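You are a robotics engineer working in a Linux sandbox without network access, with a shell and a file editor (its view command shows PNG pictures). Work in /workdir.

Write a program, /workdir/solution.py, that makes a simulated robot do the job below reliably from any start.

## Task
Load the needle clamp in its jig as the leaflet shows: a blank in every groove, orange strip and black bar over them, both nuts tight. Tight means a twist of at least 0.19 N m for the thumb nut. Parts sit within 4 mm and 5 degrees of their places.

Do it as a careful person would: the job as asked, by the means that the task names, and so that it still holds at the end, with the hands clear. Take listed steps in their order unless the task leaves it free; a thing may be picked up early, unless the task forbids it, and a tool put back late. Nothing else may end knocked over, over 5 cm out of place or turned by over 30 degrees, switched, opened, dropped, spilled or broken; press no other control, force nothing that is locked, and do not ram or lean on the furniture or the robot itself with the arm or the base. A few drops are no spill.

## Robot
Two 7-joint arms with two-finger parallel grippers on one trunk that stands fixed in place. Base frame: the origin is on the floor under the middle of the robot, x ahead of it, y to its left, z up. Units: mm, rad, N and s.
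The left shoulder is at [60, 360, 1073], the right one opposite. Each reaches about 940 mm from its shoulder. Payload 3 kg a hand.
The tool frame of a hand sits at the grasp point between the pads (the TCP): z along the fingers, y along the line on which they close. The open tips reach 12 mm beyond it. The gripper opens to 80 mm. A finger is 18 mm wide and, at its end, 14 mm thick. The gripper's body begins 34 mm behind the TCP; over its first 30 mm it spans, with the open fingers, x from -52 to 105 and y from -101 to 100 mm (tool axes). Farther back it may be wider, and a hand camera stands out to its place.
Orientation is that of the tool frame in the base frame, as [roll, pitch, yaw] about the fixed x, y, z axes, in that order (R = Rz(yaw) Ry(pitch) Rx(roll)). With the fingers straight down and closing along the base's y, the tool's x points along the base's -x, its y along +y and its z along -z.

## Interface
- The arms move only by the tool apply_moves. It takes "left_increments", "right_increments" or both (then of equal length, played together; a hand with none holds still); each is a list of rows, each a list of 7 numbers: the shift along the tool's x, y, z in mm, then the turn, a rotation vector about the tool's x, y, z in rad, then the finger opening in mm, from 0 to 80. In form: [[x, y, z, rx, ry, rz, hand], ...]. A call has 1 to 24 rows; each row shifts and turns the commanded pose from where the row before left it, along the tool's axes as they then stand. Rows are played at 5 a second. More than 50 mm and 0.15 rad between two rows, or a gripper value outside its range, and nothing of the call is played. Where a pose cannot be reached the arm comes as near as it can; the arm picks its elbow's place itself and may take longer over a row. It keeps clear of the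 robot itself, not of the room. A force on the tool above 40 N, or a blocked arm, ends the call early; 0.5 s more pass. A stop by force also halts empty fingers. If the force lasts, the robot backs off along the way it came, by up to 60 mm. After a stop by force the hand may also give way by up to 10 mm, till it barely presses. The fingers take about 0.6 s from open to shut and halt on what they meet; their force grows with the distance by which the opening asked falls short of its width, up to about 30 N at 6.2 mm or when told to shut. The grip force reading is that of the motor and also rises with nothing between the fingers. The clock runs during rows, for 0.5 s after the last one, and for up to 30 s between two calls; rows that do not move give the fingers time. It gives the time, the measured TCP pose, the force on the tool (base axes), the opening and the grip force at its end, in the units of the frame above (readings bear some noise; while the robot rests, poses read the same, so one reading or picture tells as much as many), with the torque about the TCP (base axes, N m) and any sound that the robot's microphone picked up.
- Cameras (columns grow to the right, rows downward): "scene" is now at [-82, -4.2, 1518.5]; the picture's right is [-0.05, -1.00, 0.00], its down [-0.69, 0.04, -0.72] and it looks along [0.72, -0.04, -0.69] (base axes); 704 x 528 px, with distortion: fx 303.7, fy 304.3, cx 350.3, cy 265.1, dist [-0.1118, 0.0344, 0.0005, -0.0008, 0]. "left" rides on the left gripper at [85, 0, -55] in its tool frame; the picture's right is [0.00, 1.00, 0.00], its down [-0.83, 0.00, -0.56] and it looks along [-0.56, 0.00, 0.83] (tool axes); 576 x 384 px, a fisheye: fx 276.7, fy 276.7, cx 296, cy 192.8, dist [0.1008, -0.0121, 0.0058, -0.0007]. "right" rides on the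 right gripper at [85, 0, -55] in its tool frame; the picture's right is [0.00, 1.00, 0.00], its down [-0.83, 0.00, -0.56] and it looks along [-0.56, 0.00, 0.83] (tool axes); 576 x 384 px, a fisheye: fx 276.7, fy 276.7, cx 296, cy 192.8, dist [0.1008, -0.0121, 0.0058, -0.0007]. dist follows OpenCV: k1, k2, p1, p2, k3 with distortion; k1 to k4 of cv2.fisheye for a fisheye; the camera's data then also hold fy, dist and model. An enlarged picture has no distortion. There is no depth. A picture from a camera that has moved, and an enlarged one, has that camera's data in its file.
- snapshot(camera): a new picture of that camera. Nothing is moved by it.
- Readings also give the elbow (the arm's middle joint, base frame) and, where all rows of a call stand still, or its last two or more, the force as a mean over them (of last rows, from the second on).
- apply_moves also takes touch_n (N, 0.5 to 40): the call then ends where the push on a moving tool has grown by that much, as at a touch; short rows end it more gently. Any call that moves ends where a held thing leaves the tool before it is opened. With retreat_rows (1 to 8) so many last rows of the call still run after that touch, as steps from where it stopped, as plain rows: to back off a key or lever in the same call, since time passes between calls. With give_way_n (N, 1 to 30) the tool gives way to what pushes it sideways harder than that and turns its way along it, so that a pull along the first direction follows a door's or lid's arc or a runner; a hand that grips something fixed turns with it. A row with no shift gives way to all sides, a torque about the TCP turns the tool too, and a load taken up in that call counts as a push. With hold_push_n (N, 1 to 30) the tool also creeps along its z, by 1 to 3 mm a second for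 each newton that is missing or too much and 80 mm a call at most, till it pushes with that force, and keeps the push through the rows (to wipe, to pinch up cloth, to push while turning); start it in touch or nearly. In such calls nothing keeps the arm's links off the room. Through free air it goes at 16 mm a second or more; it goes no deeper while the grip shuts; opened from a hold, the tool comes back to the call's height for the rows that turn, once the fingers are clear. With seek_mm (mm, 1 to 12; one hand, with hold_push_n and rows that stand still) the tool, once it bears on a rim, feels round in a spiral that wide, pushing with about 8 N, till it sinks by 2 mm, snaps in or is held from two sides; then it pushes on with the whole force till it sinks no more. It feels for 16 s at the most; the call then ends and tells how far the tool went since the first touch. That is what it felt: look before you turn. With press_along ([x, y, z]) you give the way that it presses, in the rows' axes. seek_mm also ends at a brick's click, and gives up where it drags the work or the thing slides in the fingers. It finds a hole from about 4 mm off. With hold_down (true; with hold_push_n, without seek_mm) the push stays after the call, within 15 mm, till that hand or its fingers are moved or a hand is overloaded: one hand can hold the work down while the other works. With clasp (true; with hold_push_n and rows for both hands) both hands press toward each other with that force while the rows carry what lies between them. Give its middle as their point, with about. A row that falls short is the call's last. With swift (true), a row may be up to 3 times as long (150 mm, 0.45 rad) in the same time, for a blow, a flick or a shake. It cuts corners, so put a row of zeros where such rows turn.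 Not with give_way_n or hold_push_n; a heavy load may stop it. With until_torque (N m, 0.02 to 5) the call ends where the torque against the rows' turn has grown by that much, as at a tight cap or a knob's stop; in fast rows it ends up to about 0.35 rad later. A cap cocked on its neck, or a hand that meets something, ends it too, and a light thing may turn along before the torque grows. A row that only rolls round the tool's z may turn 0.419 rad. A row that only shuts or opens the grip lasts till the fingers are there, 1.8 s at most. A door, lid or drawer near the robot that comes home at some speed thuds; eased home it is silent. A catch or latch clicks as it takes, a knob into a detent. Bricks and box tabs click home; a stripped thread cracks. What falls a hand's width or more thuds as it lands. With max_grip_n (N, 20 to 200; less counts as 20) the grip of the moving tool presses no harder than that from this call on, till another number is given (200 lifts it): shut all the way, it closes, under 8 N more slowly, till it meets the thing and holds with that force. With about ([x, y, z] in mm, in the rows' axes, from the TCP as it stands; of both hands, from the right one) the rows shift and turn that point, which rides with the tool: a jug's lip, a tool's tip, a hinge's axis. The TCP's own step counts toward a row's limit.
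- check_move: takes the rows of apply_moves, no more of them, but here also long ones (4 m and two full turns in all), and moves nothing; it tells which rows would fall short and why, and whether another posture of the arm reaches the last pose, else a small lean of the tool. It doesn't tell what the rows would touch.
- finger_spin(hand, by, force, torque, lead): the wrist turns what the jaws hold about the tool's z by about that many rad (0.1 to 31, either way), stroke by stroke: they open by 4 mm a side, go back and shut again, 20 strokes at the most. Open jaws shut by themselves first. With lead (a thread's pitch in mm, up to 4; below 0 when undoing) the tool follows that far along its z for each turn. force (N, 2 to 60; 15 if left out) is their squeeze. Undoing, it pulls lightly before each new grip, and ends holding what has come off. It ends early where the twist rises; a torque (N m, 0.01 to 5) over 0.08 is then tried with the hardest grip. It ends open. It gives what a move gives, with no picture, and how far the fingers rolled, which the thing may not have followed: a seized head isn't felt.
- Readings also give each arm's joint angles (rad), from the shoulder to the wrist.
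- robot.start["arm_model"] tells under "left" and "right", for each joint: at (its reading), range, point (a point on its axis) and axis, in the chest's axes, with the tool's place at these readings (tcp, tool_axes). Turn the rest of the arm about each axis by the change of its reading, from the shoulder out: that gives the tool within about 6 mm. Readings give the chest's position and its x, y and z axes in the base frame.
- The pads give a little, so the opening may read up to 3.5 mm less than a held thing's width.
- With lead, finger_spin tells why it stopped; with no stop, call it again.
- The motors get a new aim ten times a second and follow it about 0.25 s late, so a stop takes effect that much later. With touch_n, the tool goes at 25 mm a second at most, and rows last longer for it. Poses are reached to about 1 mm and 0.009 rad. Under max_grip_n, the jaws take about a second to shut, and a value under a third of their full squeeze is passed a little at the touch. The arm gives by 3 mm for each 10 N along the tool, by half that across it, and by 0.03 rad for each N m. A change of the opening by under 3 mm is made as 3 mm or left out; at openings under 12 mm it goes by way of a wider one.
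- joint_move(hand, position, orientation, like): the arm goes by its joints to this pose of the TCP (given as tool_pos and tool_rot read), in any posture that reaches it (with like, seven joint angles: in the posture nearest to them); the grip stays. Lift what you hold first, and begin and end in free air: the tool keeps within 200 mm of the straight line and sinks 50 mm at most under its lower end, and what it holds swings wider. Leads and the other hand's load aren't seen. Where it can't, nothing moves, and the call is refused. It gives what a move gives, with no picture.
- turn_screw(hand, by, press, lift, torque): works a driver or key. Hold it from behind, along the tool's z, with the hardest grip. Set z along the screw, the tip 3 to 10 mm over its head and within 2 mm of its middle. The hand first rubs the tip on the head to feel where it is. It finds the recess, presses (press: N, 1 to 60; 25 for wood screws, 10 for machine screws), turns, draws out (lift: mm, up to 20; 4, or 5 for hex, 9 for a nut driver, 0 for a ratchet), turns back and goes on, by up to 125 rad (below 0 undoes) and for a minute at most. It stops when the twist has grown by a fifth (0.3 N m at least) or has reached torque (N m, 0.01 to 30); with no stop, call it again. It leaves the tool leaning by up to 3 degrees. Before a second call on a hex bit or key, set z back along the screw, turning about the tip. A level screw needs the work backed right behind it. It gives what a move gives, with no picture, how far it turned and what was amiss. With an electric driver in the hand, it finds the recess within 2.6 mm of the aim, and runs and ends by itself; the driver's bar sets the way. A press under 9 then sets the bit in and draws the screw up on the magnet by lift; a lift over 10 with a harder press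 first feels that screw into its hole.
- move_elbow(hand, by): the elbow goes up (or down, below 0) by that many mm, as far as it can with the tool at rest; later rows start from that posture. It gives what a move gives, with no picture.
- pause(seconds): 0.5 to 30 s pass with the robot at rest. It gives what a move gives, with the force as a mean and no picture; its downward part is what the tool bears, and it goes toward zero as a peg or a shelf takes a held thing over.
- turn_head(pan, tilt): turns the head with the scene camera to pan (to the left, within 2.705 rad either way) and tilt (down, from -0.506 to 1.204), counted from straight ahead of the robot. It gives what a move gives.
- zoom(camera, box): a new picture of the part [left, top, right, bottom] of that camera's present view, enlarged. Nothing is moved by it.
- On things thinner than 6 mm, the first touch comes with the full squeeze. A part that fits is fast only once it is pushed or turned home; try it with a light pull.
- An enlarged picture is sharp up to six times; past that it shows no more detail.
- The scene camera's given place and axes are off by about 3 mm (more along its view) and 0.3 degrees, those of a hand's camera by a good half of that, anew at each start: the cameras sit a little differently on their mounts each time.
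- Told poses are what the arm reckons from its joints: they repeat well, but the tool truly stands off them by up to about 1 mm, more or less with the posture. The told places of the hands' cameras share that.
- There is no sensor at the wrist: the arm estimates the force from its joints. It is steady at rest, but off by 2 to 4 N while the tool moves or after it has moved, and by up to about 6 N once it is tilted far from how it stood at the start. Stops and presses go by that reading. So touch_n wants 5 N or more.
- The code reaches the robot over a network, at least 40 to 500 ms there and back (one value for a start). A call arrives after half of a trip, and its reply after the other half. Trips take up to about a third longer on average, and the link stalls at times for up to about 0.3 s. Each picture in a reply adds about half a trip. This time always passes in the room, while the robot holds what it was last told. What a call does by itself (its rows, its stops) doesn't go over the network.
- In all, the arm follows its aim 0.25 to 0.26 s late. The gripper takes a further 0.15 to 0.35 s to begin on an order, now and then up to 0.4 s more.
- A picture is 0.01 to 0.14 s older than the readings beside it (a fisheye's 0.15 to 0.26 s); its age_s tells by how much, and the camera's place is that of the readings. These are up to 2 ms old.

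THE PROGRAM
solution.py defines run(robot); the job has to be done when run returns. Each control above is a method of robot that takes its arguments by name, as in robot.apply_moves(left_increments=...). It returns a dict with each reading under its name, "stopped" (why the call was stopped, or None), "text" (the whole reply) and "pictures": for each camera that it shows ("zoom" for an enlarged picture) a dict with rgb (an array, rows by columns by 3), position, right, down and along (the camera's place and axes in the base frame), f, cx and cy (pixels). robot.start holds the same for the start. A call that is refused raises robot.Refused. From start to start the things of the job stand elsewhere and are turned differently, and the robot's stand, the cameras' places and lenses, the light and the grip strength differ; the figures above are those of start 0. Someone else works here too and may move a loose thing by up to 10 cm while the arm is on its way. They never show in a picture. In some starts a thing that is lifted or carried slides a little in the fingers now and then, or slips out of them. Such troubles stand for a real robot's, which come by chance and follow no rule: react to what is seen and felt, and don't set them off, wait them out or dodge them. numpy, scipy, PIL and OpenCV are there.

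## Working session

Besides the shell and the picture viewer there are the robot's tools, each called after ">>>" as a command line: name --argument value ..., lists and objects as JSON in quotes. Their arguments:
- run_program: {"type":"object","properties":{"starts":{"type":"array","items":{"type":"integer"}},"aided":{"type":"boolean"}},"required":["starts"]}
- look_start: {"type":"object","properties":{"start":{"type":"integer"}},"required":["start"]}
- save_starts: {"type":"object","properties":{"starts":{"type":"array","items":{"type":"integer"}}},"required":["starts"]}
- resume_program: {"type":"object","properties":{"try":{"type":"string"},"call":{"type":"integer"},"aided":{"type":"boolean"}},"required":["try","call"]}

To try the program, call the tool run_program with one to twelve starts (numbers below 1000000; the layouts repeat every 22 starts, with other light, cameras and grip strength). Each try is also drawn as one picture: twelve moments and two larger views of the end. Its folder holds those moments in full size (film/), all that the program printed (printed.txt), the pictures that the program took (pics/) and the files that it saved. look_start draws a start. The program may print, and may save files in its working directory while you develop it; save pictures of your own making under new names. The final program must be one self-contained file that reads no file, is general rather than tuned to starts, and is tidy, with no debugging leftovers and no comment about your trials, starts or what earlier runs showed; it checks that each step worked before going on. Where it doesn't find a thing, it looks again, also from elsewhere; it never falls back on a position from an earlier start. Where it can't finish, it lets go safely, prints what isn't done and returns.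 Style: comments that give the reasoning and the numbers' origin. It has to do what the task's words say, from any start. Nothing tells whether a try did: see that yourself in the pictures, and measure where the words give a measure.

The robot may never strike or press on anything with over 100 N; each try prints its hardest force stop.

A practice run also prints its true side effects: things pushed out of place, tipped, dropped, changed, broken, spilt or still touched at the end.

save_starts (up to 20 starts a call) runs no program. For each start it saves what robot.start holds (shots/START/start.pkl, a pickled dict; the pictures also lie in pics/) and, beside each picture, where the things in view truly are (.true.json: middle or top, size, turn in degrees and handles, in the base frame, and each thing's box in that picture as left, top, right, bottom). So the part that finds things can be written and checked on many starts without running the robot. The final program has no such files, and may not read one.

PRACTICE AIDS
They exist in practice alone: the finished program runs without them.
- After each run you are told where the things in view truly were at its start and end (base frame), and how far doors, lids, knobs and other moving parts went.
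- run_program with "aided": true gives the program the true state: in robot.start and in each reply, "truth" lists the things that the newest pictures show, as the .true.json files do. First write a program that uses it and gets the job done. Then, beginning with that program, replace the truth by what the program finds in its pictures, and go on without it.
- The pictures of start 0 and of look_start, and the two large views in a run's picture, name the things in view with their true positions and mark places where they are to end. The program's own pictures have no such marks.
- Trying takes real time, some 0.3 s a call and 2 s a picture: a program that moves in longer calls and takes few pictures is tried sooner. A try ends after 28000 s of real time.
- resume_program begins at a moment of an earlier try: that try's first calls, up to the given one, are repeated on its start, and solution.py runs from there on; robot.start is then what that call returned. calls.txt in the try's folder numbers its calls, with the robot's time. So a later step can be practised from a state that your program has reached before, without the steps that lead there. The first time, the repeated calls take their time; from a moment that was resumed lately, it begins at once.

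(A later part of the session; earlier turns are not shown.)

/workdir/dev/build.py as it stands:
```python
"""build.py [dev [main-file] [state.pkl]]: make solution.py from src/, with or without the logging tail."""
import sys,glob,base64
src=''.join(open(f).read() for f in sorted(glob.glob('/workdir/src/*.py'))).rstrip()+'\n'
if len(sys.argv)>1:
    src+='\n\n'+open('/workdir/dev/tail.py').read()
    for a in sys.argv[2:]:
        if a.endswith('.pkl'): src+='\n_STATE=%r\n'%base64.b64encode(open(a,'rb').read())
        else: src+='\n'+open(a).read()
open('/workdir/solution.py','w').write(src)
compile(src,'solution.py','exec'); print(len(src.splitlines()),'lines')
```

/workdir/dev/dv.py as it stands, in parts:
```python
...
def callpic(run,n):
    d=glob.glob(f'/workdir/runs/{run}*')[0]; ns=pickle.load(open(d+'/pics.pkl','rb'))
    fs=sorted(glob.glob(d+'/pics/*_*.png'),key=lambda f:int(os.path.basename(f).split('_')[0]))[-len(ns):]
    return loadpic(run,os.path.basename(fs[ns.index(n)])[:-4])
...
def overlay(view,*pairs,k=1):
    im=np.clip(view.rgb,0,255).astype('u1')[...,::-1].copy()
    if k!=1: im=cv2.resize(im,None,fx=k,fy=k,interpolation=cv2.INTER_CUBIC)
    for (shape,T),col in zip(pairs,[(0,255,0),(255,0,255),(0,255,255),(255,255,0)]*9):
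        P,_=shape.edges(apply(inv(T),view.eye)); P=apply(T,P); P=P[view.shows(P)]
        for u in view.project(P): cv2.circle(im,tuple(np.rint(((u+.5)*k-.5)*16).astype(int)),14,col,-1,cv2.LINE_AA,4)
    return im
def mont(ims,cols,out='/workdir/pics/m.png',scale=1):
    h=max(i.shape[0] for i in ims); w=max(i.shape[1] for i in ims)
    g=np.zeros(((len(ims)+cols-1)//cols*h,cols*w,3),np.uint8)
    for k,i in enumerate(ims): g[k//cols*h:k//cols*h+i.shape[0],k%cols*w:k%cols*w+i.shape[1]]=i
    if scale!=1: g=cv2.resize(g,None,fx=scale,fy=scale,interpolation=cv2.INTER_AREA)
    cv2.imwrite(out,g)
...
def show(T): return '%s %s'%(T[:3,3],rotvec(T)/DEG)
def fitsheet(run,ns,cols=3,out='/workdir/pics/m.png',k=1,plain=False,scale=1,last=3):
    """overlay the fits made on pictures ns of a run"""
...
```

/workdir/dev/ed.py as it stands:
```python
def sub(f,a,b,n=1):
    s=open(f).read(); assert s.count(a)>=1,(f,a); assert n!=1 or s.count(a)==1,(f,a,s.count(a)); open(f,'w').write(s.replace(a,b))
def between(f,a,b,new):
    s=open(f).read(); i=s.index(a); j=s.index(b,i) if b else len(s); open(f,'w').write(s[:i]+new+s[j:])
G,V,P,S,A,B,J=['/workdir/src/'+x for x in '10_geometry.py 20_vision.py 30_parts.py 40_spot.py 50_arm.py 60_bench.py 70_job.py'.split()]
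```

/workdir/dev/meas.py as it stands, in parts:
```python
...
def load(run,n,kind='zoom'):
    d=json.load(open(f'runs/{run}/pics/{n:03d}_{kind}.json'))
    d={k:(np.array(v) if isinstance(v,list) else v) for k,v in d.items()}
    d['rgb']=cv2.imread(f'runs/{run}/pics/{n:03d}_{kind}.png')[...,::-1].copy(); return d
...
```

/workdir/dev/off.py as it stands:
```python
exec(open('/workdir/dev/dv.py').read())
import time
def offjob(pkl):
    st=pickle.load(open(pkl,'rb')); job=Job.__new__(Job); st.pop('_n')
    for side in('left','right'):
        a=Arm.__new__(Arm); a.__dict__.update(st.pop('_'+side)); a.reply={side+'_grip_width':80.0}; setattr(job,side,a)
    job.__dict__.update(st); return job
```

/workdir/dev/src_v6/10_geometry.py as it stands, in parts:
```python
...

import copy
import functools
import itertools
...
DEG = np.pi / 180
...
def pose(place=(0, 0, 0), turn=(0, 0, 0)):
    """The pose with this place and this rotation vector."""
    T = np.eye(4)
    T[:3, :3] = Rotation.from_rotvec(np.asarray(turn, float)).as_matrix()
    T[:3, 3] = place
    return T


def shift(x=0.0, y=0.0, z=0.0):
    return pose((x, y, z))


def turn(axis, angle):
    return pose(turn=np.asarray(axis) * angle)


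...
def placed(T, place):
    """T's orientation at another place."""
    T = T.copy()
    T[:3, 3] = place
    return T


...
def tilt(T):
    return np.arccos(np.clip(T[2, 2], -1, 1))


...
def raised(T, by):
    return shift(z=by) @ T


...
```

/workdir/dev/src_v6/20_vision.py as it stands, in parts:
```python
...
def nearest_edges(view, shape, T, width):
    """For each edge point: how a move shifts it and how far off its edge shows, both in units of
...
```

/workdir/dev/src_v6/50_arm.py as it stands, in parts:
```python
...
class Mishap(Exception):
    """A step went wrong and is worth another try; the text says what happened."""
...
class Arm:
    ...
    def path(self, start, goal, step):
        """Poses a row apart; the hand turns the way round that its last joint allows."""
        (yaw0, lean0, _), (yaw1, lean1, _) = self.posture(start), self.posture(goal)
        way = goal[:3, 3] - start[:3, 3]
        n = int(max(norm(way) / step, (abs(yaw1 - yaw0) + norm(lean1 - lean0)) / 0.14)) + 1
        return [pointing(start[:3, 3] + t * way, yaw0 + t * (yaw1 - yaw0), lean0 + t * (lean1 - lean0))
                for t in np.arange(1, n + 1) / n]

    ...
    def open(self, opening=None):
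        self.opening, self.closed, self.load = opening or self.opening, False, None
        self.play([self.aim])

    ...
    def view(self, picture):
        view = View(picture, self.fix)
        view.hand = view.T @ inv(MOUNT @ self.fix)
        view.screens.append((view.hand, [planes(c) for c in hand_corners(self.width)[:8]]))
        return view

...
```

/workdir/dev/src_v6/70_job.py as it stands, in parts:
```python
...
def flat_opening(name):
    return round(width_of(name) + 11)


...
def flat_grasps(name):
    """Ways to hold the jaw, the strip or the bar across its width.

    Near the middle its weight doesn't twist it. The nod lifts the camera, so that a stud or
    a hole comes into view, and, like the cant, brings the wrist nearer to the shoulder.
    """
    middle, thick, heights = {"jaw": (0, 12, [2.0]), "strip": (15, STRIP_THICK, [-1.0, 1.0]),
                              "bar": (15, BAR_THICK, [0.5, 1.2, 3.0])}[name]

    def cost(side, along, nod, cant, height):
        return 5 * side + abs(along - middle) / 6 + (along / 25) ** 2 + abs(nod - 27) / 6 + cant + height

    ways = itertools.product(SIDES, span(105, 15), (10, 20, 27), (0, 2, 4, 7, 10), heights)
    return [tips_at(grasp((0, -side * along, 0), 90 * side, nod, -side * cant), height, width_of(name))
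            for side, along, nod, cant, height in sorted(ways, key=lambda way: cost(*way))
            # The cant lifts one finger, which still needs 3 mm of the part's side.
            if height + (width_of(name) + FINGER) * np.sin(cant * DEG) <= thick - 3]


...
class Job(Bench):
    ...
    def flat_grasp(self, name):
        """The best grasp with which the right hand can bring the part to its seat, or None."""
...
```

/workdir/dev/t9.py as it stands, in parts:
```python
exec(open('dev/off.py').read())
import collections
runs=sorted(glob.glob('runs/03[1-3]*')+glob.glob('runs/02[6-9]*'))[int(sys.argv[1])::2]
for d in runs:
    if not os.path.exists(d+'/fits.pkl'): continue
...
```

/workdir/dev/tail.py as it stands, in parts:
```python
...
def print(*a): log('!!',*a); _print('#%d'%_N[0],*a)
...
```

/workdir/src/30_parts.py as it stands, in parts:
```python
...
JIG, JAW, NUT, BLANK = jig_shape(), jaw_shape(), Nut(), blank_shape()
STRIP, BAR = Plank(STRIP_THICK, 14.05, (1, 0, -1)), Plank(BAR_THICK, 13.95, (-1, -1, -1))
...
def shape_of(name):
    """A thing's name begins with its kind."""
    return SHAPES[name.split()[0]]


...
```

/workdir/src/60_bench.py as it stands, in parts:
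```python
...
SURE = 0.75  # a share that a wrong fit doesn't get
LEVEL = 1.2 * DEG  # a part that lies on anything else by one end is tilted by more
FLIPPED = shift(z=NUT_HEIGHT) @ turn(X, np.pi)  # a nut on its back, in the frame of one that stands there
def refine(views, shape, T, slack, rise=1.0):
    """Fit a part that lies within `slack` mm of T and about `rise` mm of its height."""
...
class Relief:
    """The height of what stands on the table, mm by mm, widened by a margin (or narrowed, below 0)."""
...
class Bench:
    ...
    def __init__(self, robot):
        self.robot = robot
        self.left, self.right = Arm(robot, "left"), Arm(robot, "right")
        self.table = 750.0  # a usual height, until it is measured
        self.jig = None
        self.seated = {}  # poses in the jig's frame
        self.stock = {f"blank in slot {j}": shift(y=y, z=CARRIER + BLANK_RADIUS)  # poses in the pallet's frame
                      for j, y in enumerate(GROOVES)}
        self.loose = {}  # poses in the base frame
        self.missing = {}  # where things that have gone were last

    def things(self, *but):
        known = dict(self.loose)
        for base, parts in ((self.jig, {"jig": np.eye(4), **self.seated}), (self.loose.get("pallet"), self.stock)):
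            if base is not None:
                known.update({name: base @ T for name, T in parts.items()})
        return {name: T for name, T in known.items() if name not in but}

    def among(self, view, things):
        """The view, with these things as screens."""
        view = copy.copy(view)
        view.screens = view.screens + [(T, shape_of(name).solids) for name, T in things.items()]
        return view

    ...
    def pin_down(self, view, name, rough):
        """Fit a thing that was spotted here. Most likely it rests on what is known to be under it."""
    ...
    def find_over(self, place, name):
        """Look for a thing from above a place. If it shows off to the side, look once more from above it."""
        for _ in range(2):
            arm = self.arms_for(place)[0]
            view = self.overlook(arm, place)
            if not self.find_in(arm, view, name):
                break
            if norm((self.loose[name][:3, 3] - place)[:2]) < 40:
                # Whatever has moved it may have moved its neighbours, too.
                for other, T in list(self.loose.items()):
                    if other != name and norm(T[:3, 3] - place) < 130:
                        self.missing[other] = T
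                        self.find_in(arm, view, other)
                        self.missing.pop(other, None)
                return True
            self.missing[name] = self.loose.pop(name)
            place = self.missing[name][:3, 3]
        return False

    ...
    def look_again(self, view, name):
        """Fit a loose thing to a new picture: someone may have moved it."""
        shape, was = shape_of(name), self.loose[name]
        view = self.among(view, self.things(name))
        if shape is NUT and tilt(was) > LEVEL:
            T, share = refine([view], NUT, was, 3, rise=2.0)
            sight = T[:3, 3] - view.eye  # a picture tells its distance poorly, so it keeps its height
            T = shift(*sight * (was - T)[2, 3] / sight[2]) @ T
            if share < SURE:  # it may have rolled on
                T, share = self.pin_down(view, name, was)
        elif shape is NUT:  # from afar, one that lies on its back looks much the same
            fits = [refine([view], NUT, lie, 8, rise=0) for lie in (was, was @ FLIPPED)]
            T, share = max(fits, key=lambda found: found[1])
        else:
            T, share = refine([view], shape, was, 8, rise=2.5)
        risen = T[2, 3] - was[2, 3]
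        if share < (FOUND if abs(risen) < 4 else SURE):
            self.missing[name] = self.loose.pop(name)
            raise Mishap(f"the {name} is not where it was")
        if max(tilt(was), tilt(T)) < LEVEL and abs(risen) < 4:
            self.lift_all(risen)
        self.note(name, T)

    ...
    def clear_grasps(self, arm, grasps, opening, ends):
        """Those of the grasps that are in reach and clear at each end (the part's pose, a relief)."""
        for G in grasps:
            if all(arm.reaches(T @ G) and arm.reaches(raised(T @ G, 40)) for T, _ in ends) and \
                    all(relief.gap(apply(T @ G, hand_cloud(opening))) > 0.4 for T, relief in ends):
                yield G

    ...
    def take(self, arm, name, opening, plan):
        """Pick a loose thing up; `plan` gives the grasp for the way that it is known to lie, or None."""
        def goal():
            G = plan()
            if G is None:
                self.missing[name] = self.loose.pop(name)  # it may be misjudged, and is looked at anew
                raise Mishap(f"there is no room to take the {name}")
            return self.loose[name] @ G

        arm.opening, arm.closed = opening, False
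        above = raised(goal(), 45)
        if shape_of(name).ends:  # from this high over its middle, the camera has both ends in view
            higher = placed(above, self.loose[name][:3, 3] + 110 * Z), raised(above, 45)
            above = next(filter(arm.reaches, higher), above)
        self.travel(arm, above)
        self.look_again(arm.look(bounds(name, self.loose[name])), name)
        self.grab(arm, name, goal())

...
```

View /workdir/pics/m.png

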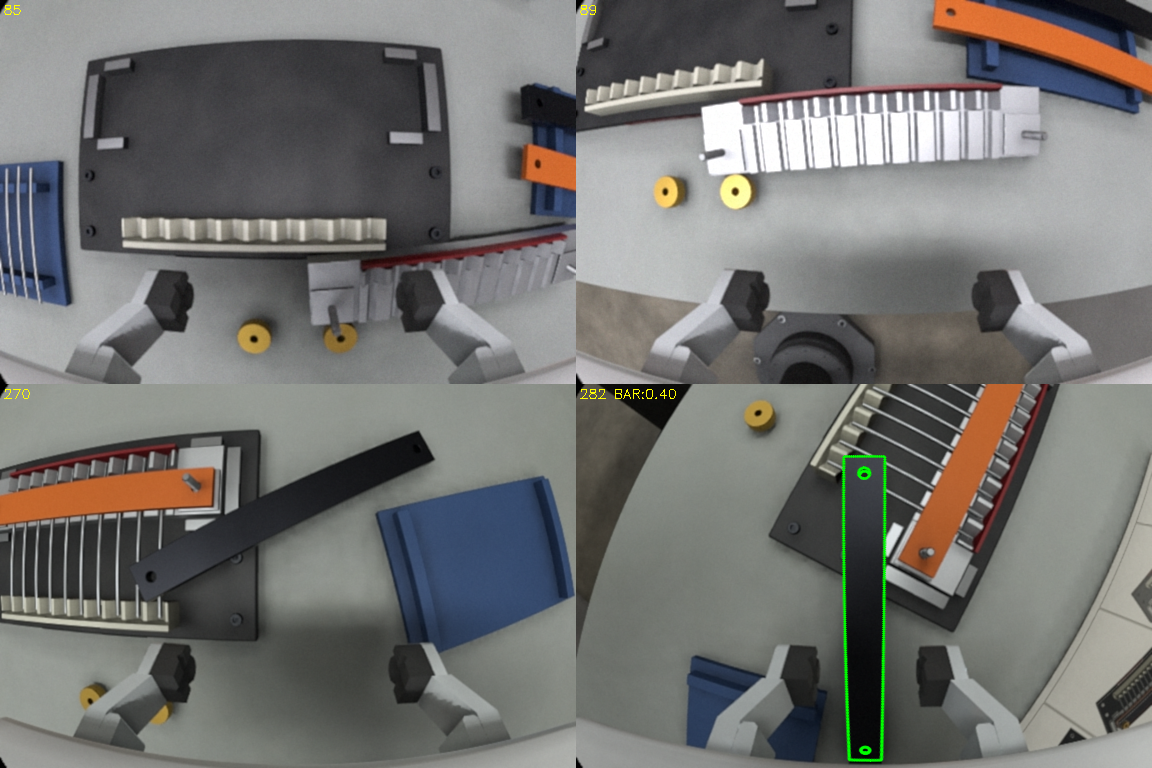

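```bash
cd /workdir; sed -n 1,58p src/20_vision.py; sed -n 157,195p src/30_parts.py; python - <<'E'
exec(open('dev/dv.py').read())
fitsheet('033_start121',[282],cols=1,out='/workdir/pics/m0.png',k=4,last=1)
fitsheet('033_start121',[282],cols=1,out='/workdir/pics/m1.png',k=4,plain=True)
cv2.imwrite('pics/m.png',np.hstack([cv2.imread('pics/m%d.png'%i)[1250:,850:1450] for i in (0,1)]))
E
```

```text
# ---------------------------------------------------------------------------
# Pictures, and fitting a part's edges to them.
# ---------------------------------------------------------------------------

class View:
    """A picture with its camera. `fix` is the correction of the camera's told pose."""

    def __init__(self, picture, fix=np.eye(4)):
        self.rgb = np.asarray(picture["rgb"], np.float32)
        self.smooth = cv2.GaussianBlur(self.rgb, (0, 0), 0.8)
        axes = np.stack([picture[k] for k in ("right", "down", "along")], 1)
        self.T = pose(picture["position"], Rotation.from_matrix(axes).as_rotvec()) @ fix
        self.focal = np.array([picture["f"], picture.get("fy", picture["f"])])
        self.centre = np.array([picture["cx"], picture["cy"]])
        self.lens, self.dist = picture.get("model"), picture.get("dist")
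        self.size = np.array(self.rgb.shape[1::-1])
        self.bright = np.percentile(self.smooth[::4, ::4], 90)
        self.screens = []  # (pose, solids) of whatever may stand in the way
        self.hand = None  # the pose of the hand that took it

    @property
    def eye(self):
        return self.T[:3, 3]

    def project(self, points):
        c = (np.asarray(points, float) - self.eye) @ self.T[:3, :3]
        k = self.dist
        if self.lens == "fisheye":
            a = np.arctan2(norm(c[..., :2], axis=-1), c[..., 2])[..., None]
            a = np.minimum(a, 1.6)
            xy = unit(c[..., :2]) * a * np.polyval([k[3], k[2], k[1], k[0], 1], a * a)
        else:
            xy = c[..., :2] / np.maximum(c[..., 2:], 1e-3)
            if self.lens:
                r2 = np.minimum((xy ** 2).sum(-1, keepdims=True), 4)
                p = np.array([k[3], k[2]])
                xy = xy * (np.polyval([k[4], k[1], k[0], 1], r2) + 2 * (xy @ p)[..., None]) + p * r2
        return self.centre + self.focal * xy

    def inside(self, pixels, border=3):
        return ((pixels > border) & (pixels < self.size - 1 - border)).all(-1)

    def shows(self, points):
        """Which points are in the picture and not behind a screen."""
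        ok = self.inside(self.project(points))
        for T, solids in self.screens:
            back = inv(T)
            ok[ok] = ~hidden(apply(back, self.eye), apply(back, points[ok]), solids, 0.7)
        return ok

    def sample(self, pixels):
        """The colours at a two-dimensional array of pixels."""
        return cv2.remap(self.smooth, pixels.astype(np.float32), None, cv2.INTER_LINEAR,
                         borderMode=cv2.BORDER_REPLICATE)


def dotted(lines, step):
    """Points every `step` along polylines, with their directions."""
def width_of(name):
    """The width at which the fingers take a part: its lesser one."""
    return np.ptp(bounds(name)[:, :2], axis=0).min()


# ---------------------------------------------------------------------------
# The hand, in its tool frame, as measured in pictures of it.
# ---------------------------------------------------------------------------

TIP, FINGER = 12.0, 14.5  # how far a finger reaches beyond the TCP, and how thick it is
CAMERA = np.array([85.0, 0.0, -55.0])


def pad_shape(opening):
    """The outlines of the two black pads, as the hand's own camera sees them."""
    outlines = ([(6.4, 0.3, 11.55), (6.4, 9, 11.55)],
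                [(-8.4, 8, -5.35), (-8.4, 0, -5.35), (-8.7, 0, 1.1)],
                [(-8.85, 0, 5.75), (-8.6, 0, 8.8), (-6.75, 0, 11.05), (-2.2, 0, 12.15)],
                [(2.25, 0, 12.15), (6.4, 0, 11.55)],
                [(8.7, 9.4, -5.35), (8.7, 9.3, 7)],
                [(8.1, 8.2, -5.4), (-8.5, 8.2, -5.4)])
    return Shape([(np.array(line) + Y * opening / 2) * (1, s, 1) for s in SIDES for line in outlines], [], step=0.8)


def hand_corners(opening):
    """The hand as convex solids: the fingers first, then the rest."""
    solids = []
    for s in SIDES:
        def across(*ys):
            return s * (opening / 2 + np.array(ys))
        solids.append(box((-9, 9), across(0, FINGER), (-5.5, TIP)))
        solids.append(np.vstack([box((-9, 9), across(8, 15), [-5.5]), box((-10.5, 10.5), across(18, 26), [-24])]))
        solids.append(box((-10.5, 10.5), across(10, 26), (-34, -24)))
    body = np.vstack([box((-17, 17), (-93, 93), [-34]), box((-21, 21), (-101, 101), [-42]),
                      box((-32, 32), (-104, 104), [-110])])
    camera = np.array([(x, y, z) for x, z in ((89, -47), (108, -68), (92, -84), (70, -60)) for y in (-14, 14)])
    stalk = np.array([(x, y, z) for x, z in ((80, -66), (80, -80), (25, -88), (25, -102)) for y in (-7, 7)])
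    return solids + [body, box((-52, -26), (-17, 17), (-83, -42)), drum(0, 0, 46, (-100, -230)), camera, stalk]
```

View /workdir/pics/m.png

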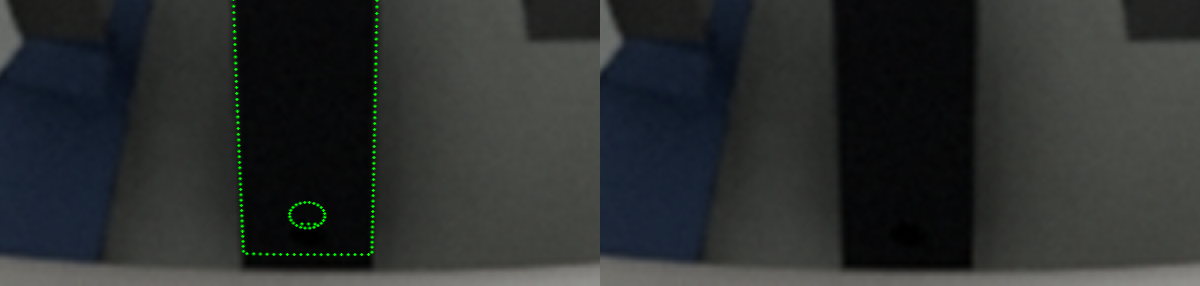

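```bash
cd /workdir; python - <<'E'
exec(open('dev/ed.py').read())
between(B,'''        if shape is NUT and tilt(was) > LEVEL:
            T, share = refine([view], NUT, was, 3''','''        risen = T[2, 3]''','''        if shape is not NUT:
            T, share = refine([view], shape, was, 8, rise=2.5)
        elif tilt(was) < LEVEL:  # from afar, one that lies on its back looks much the same
            fits = [refine([view], NUT, lie, 8, rise=0) for lie in (was, was @ FLIPPED)]
            T, share = max(fits, key=lambda found: found[1])
        else:
            T, share = refine([view], NUT, was, 3, rise=2.0)
            sight = T[:3, 3] - view.eye  # a picture tells its distance poorly, so it keeps its height
            T = shift(*sight * (was - T)[2, 3] / sight[2]) @ T
        if tilt(was) > LEVEL and share < SURE:  # a thing that has fallen may be misjudged, or have rolled on
            T, share = max((T, share), self.pin_down(view, name, was), key=lambda found: found[1])
''')
sub(J,'''{"jaw": (0, 12, [2.0]),''','''{"jaw": (0, 12, [2.0, 6.0]),''')
E
cat > dev/t10.py <<'E'
exec(open('dev/off.py').read())
run='033_start121'
F=pickle.load(open(f'runs/{run}/fits.pkl','rb'))
print(sorted(os.path.basename(f) for f in glob.glob(f'runs/{run}/state_*bar*')))
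ims=[]
for n,st,was in ((282,282,([797.19,-225.49,753.2],[7.08,-0.27,27.69])),(299,299,([797.11,-225.23,753.36],[7.,0.49,27.75]))):
    job=offjob(f'runs/{run}/state_{st}_install_bar.pkl'); job.missing.pop('bar',0)
    job.loose['bar']=pose(was[0],np.array(was[1])*DEG); job.right.reply['right_grip_width']=39
    v=job.right.view(callpic(run,n))
    try: job.look_again(v,'bar'); print(show(job.loose['bar'])); ims.append(overlay(v,(BAR,job.loose['bar']),k=2))
    except Mishap as e: print(e, job.pin_down(job.among(v,job.things('bar')),'bar',job.missing['bar'])[1])
if ims: mont(ims,2)
run='033_start110'
job=offjob(f'runs/{run}/state_091_install_jaw.pkl'); job.loose['jaw']=job.missing.pop('jaw')
print(show(job.loose['jaw']))
G=job.flat_grasp('jaw'); print(G is not None and show(G))
for arm in (job.right,job.left):
    L=list(job.clear_grasps(arm,flat_grasps('jaw'),flat_opening('jaw'),[(job.loose['jaw'],Relief(job.table,job.things()))])); print(len(L),[show(g) for g in L[:3]])
E
python dev/t10.py
```

```text
['state_248_install_bar.pkl', 'state_259_install_bar.pkl', 'state_282_install_bar.pkl', 'state_299_install_bar.pkl', 'state_315_install_bar.pkl', 'state_332_install_bar.pkl']
the bar is not where it was 0.4043478260869565
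the bar is not where it was 0.30434782608695654
[ 684.11 -215.59  746.55] [  0.45 -14.41   3.53]
[ 0.    0.   20.78] [-112.24 -112.24  -26.95]
84 ['[ 0.    0.   20.78] [-112.24 -112.24  -26.95]', '[ 0.    0.   20.35] [-116.4  -116.4   -20.53]', '[ 0.    0.   22.18] [-112.5  -113.44  -29.09]']
0 []
```

```bash
cd /workdir; sed -n 531p runs/033_start121/log.txt | tr ';' '\n' | grep -i "bar"; cat > dev/t11.py <<'E'
exec(open('dev/off.py').read())
run='033_start121'
job=offjob(f'runs/{run}/state_282_install_bar.pkl'); job.missing.pop('bar',0)
was=pose([797.19,-225.49,753.2],np.array([7.08,-0.27,27.69])*DEG); job.right.reply['right_grip_width']=39
v=job.among(job.right.view(callpic(run,282)),job.things('bar'))
_fit=fit
def fit(views,shape,T,spread,reach=1.5):
    T1,q=_fit(views,shape,T,spread,reach)
    _,g,_,e=map(np.concatenate,zip(*[nearest_edges(v,shape,T1,0.3) for v in views]))
    print(show(T1),'q%.2f'%q,' '.join('%d:%.2f'%((e==s).sum(),(abs(g[e==s])<1).mean()) for s in(-1,0,1) if (e==s).any())); return T1,q
T,q=job.pin_down(v,'bar',was)
ims=[]
for dz,rx in ((0,0),(2,0),(2,-1),(2,-2),(3,-1),(4,-2)):
    U,q=fit([v],BAR,raised(was,dz)@turn(X,rx*DEG),[1,1,1,0.01,0.03,0.01])
im=overlay(v,(BAR,T),k=4); cv2.imwrite('pics/m.png',np.hstack([im[230:530,950:1400],im[1236:,950:1400]]))
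E
python dev/t11.py; sed -n 66,98p src/30_parts.py
```

```text
 mp bar [797.0, -226.0, 759.0] y-62.0 t7
[ 796.53 -225.34  751.93] [ 7.52  2.34 27.71] q0.40 23:0.30 327:0.93 48:0.56
[ 796.52 -225.33  751.91] [ 7.52  2.37 27.72] q0.40 23:0.30 327:0.93 48:0.56
[ 797.25 -225.11  752.33] [ 8.83 -2.32 27.36] q0.43 24:0.33 487:0.93 48:0.65
[ 796.19 -225.75  752.29] [ 6.97  5.49 27.93] q0.43 24:0.33 489:0.94 48:0.58
[ 796.85 -225.11  752.13] [ 7.66 -0.25 27.55] q0.23 23:0.13 326:0.94 48:0.60
[ 797.15 -225.5   753.61] [ 7.53 -0.95 27.52] q0.23 23:0.13 322:0.94 48:0.62
[ 797.05 -225.3   753.68] [ 6.84 -1.2  27.54] q0.42 19:0.32 320:0.94 48:0.58
[ 796.92 -225.01  753.56] [ 6.23 -1.47 27.56] q0.70 14:0.36 320:0.94 47:0.60
[ 797.2  -225.42  754.16] [ 7.08 -1.64 27.47] q0.39 17:0.35 482:0.93 48:0.65
[ 797.14 -225.34  754.92] [ 6.17 -1.82 27.52] q0.72 10:1.00 476:0.93 48:0.62
        lines.append(ring(x, y, STUD_TOP, 2.05, 8))
    return Shape(lines, solids, rods, ends=89.9)


class Plank(Shape):
    """The strip or the bar: a 244 x 28 mm flat with a 7.5 mm hole for each stud.

    On the jaw there are other edges all round it. Its own are told by their `tint`:
    the way that the colour changes from outside to inside.
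    """

    def __init__(self, thick, half, tint):
        lines = [frame((-half, half), (-121.85, 121.85), z) for z in (0.15, thick - 0.15)]
        lines += [ring(0, y, z, 3.75) for y in STUDS[:, 1] for z in (0.15, thick)]
        super().__init__(lines, [box((-13.85, 13.85), (-121.85, 121.85), (0.15, thick - 0.15))], step=1.5, ends=89.9)
        self.thick, self.tint = thick, unit(np.array(tint))

    @staticmethod
    def from_hole(points):
        return (points - np.outer(np.sign(points[:, 1]), STUDS[1, 1] * Y)) * (1, 1, 0)

    def visible(self, eye, points):
        on_top = eye + (points - eye) * (self.thick - eye[2]) / (points[:, 2:] - eye[2])
        return super().visible(eye, points) | (norm(self.from_hole(on_top), axis=1) < 3.5)

    def could_be(self, view, points, rate, colour, change):
        inward = np.where(norm(self.from_hole(points), axis=1)[:, None] < 5, self.from_hole(points),
                          np.clip(points, -108 * Y, 108 * Y) - points * (1, 1, 0))
        change = change * np.sign((rate * inward).sum(1))[:, None, None]
        # A sheen can make the black bar lighter than the dark jig, so dim edges pass either way.
        return (unit(change) @ self.tint > 0.25) | (colour.max(2) < 0.35 * view.bright) & (self.tint < 0).all()
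```

View /workdir/pics/m.png

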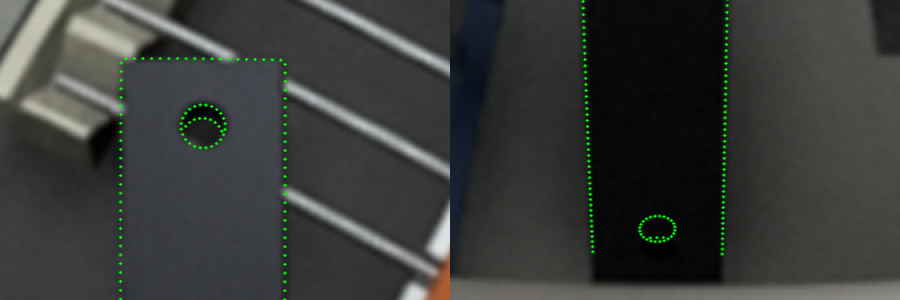

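```bash
cd /workdir; sed -n 1,32p src/10_geometry.py; python - <<'E'
exec(open('dev/ed.py').read())
sub(B,'''        above = raised(goal(), 45)
        if shape_of(name).ends:  # from this high over its middle, the camera has both ends in view
            higher = placed(above, self.loose[name][:3, 3] + 110 * Z), raised(above, 45)
            above = next(filter(arm.reaches, higher), above)
''','''        above = raised(goal(), 45)
        if shape_of(name).ends:
            # From 110 mm over its middle the camera just has both ends in view. After a failed look it goes higher.
            height = 110 + 20 * (self.failed_looks[name] % 3)
            higher = placed(above, self.loose[name][:3, 3] + height * Z), raised(above, 45)
            above = next(filter(arm.reaches, higher), above)
''')
sub(B,'''            self.missing[name] = self.loose.pop(name)
            raise Mishap(f"the {name} is not where it was")''','''            self.missing[name] = self.loose.pop(name)
            self.failed_looks[name] += 1
            raise Mishap(f"the {name} is not where it was")''')
sub(B,'''        self.missing = {}  # where things that have gone were last
''','''        self.missing = {}  # where things that have gone were last
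        self.failed_looks = collections.Counter()
''')
sub(G,'import copy\n','import collections\nimport copy\n')
E
awk 'length>120' src/*.py; cat dev/m_res.py
```

```text
"""Load the needle clamp in its jig, in the leaflet's order.

The grooved jaw goes into the jig's pocket with its red stop at the back, a blank into each of
its ten grooves, the orange strip and then the black bar over its two studs, and a thumb nut
onto each stud, which is turned tight.

Things are spotted by their colour in the hands' cameras and placed by fitting their edges.
Each is looked at again just before it is taken, and in its place after it is let go. A step
that goes wrong raises Mishap and is begun anew from what the pictures then show.
"""

import copy
import functools
import itertools

import cv2
import numpy as np
from scipy.optimize import linprog
from scipy.spatial import ConvexHull
from scipy.spatial.transform import Rotation

# ---------------------------------------------------------------------------
# Geometry. A pose is a 4 x 4 matrix; lengths are mm, angles rad.
# ---------------------------------------------------------------------------

X, Y, Z = np.eye(3)
DEG = np.pi / 180
inv = np.linalg.inv
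norm = np.linalg.norm


def unit(v):
def _main(robot):
    job=_load(robot)
    def work():
        for step, names in ((job.fetch_nut, NUTS), (job.run_down, NUTS), (job.tighten, NUTS[::-1])):
            for name in names: job.persist(step, name)
        job.persist(job.inspect_grooves, job.right)
    for stage in (work, functools.partial(job.persist, job.stand_back)):
        try: stage()
        except Stuck as stuck: print(f"Stopped: {stuck}.")
    print(job.undone(),job.twist)
```

```bash
cd /workdir; python dev/build.py dev dev/m_chaos.py
```

```text
2049 lines
```

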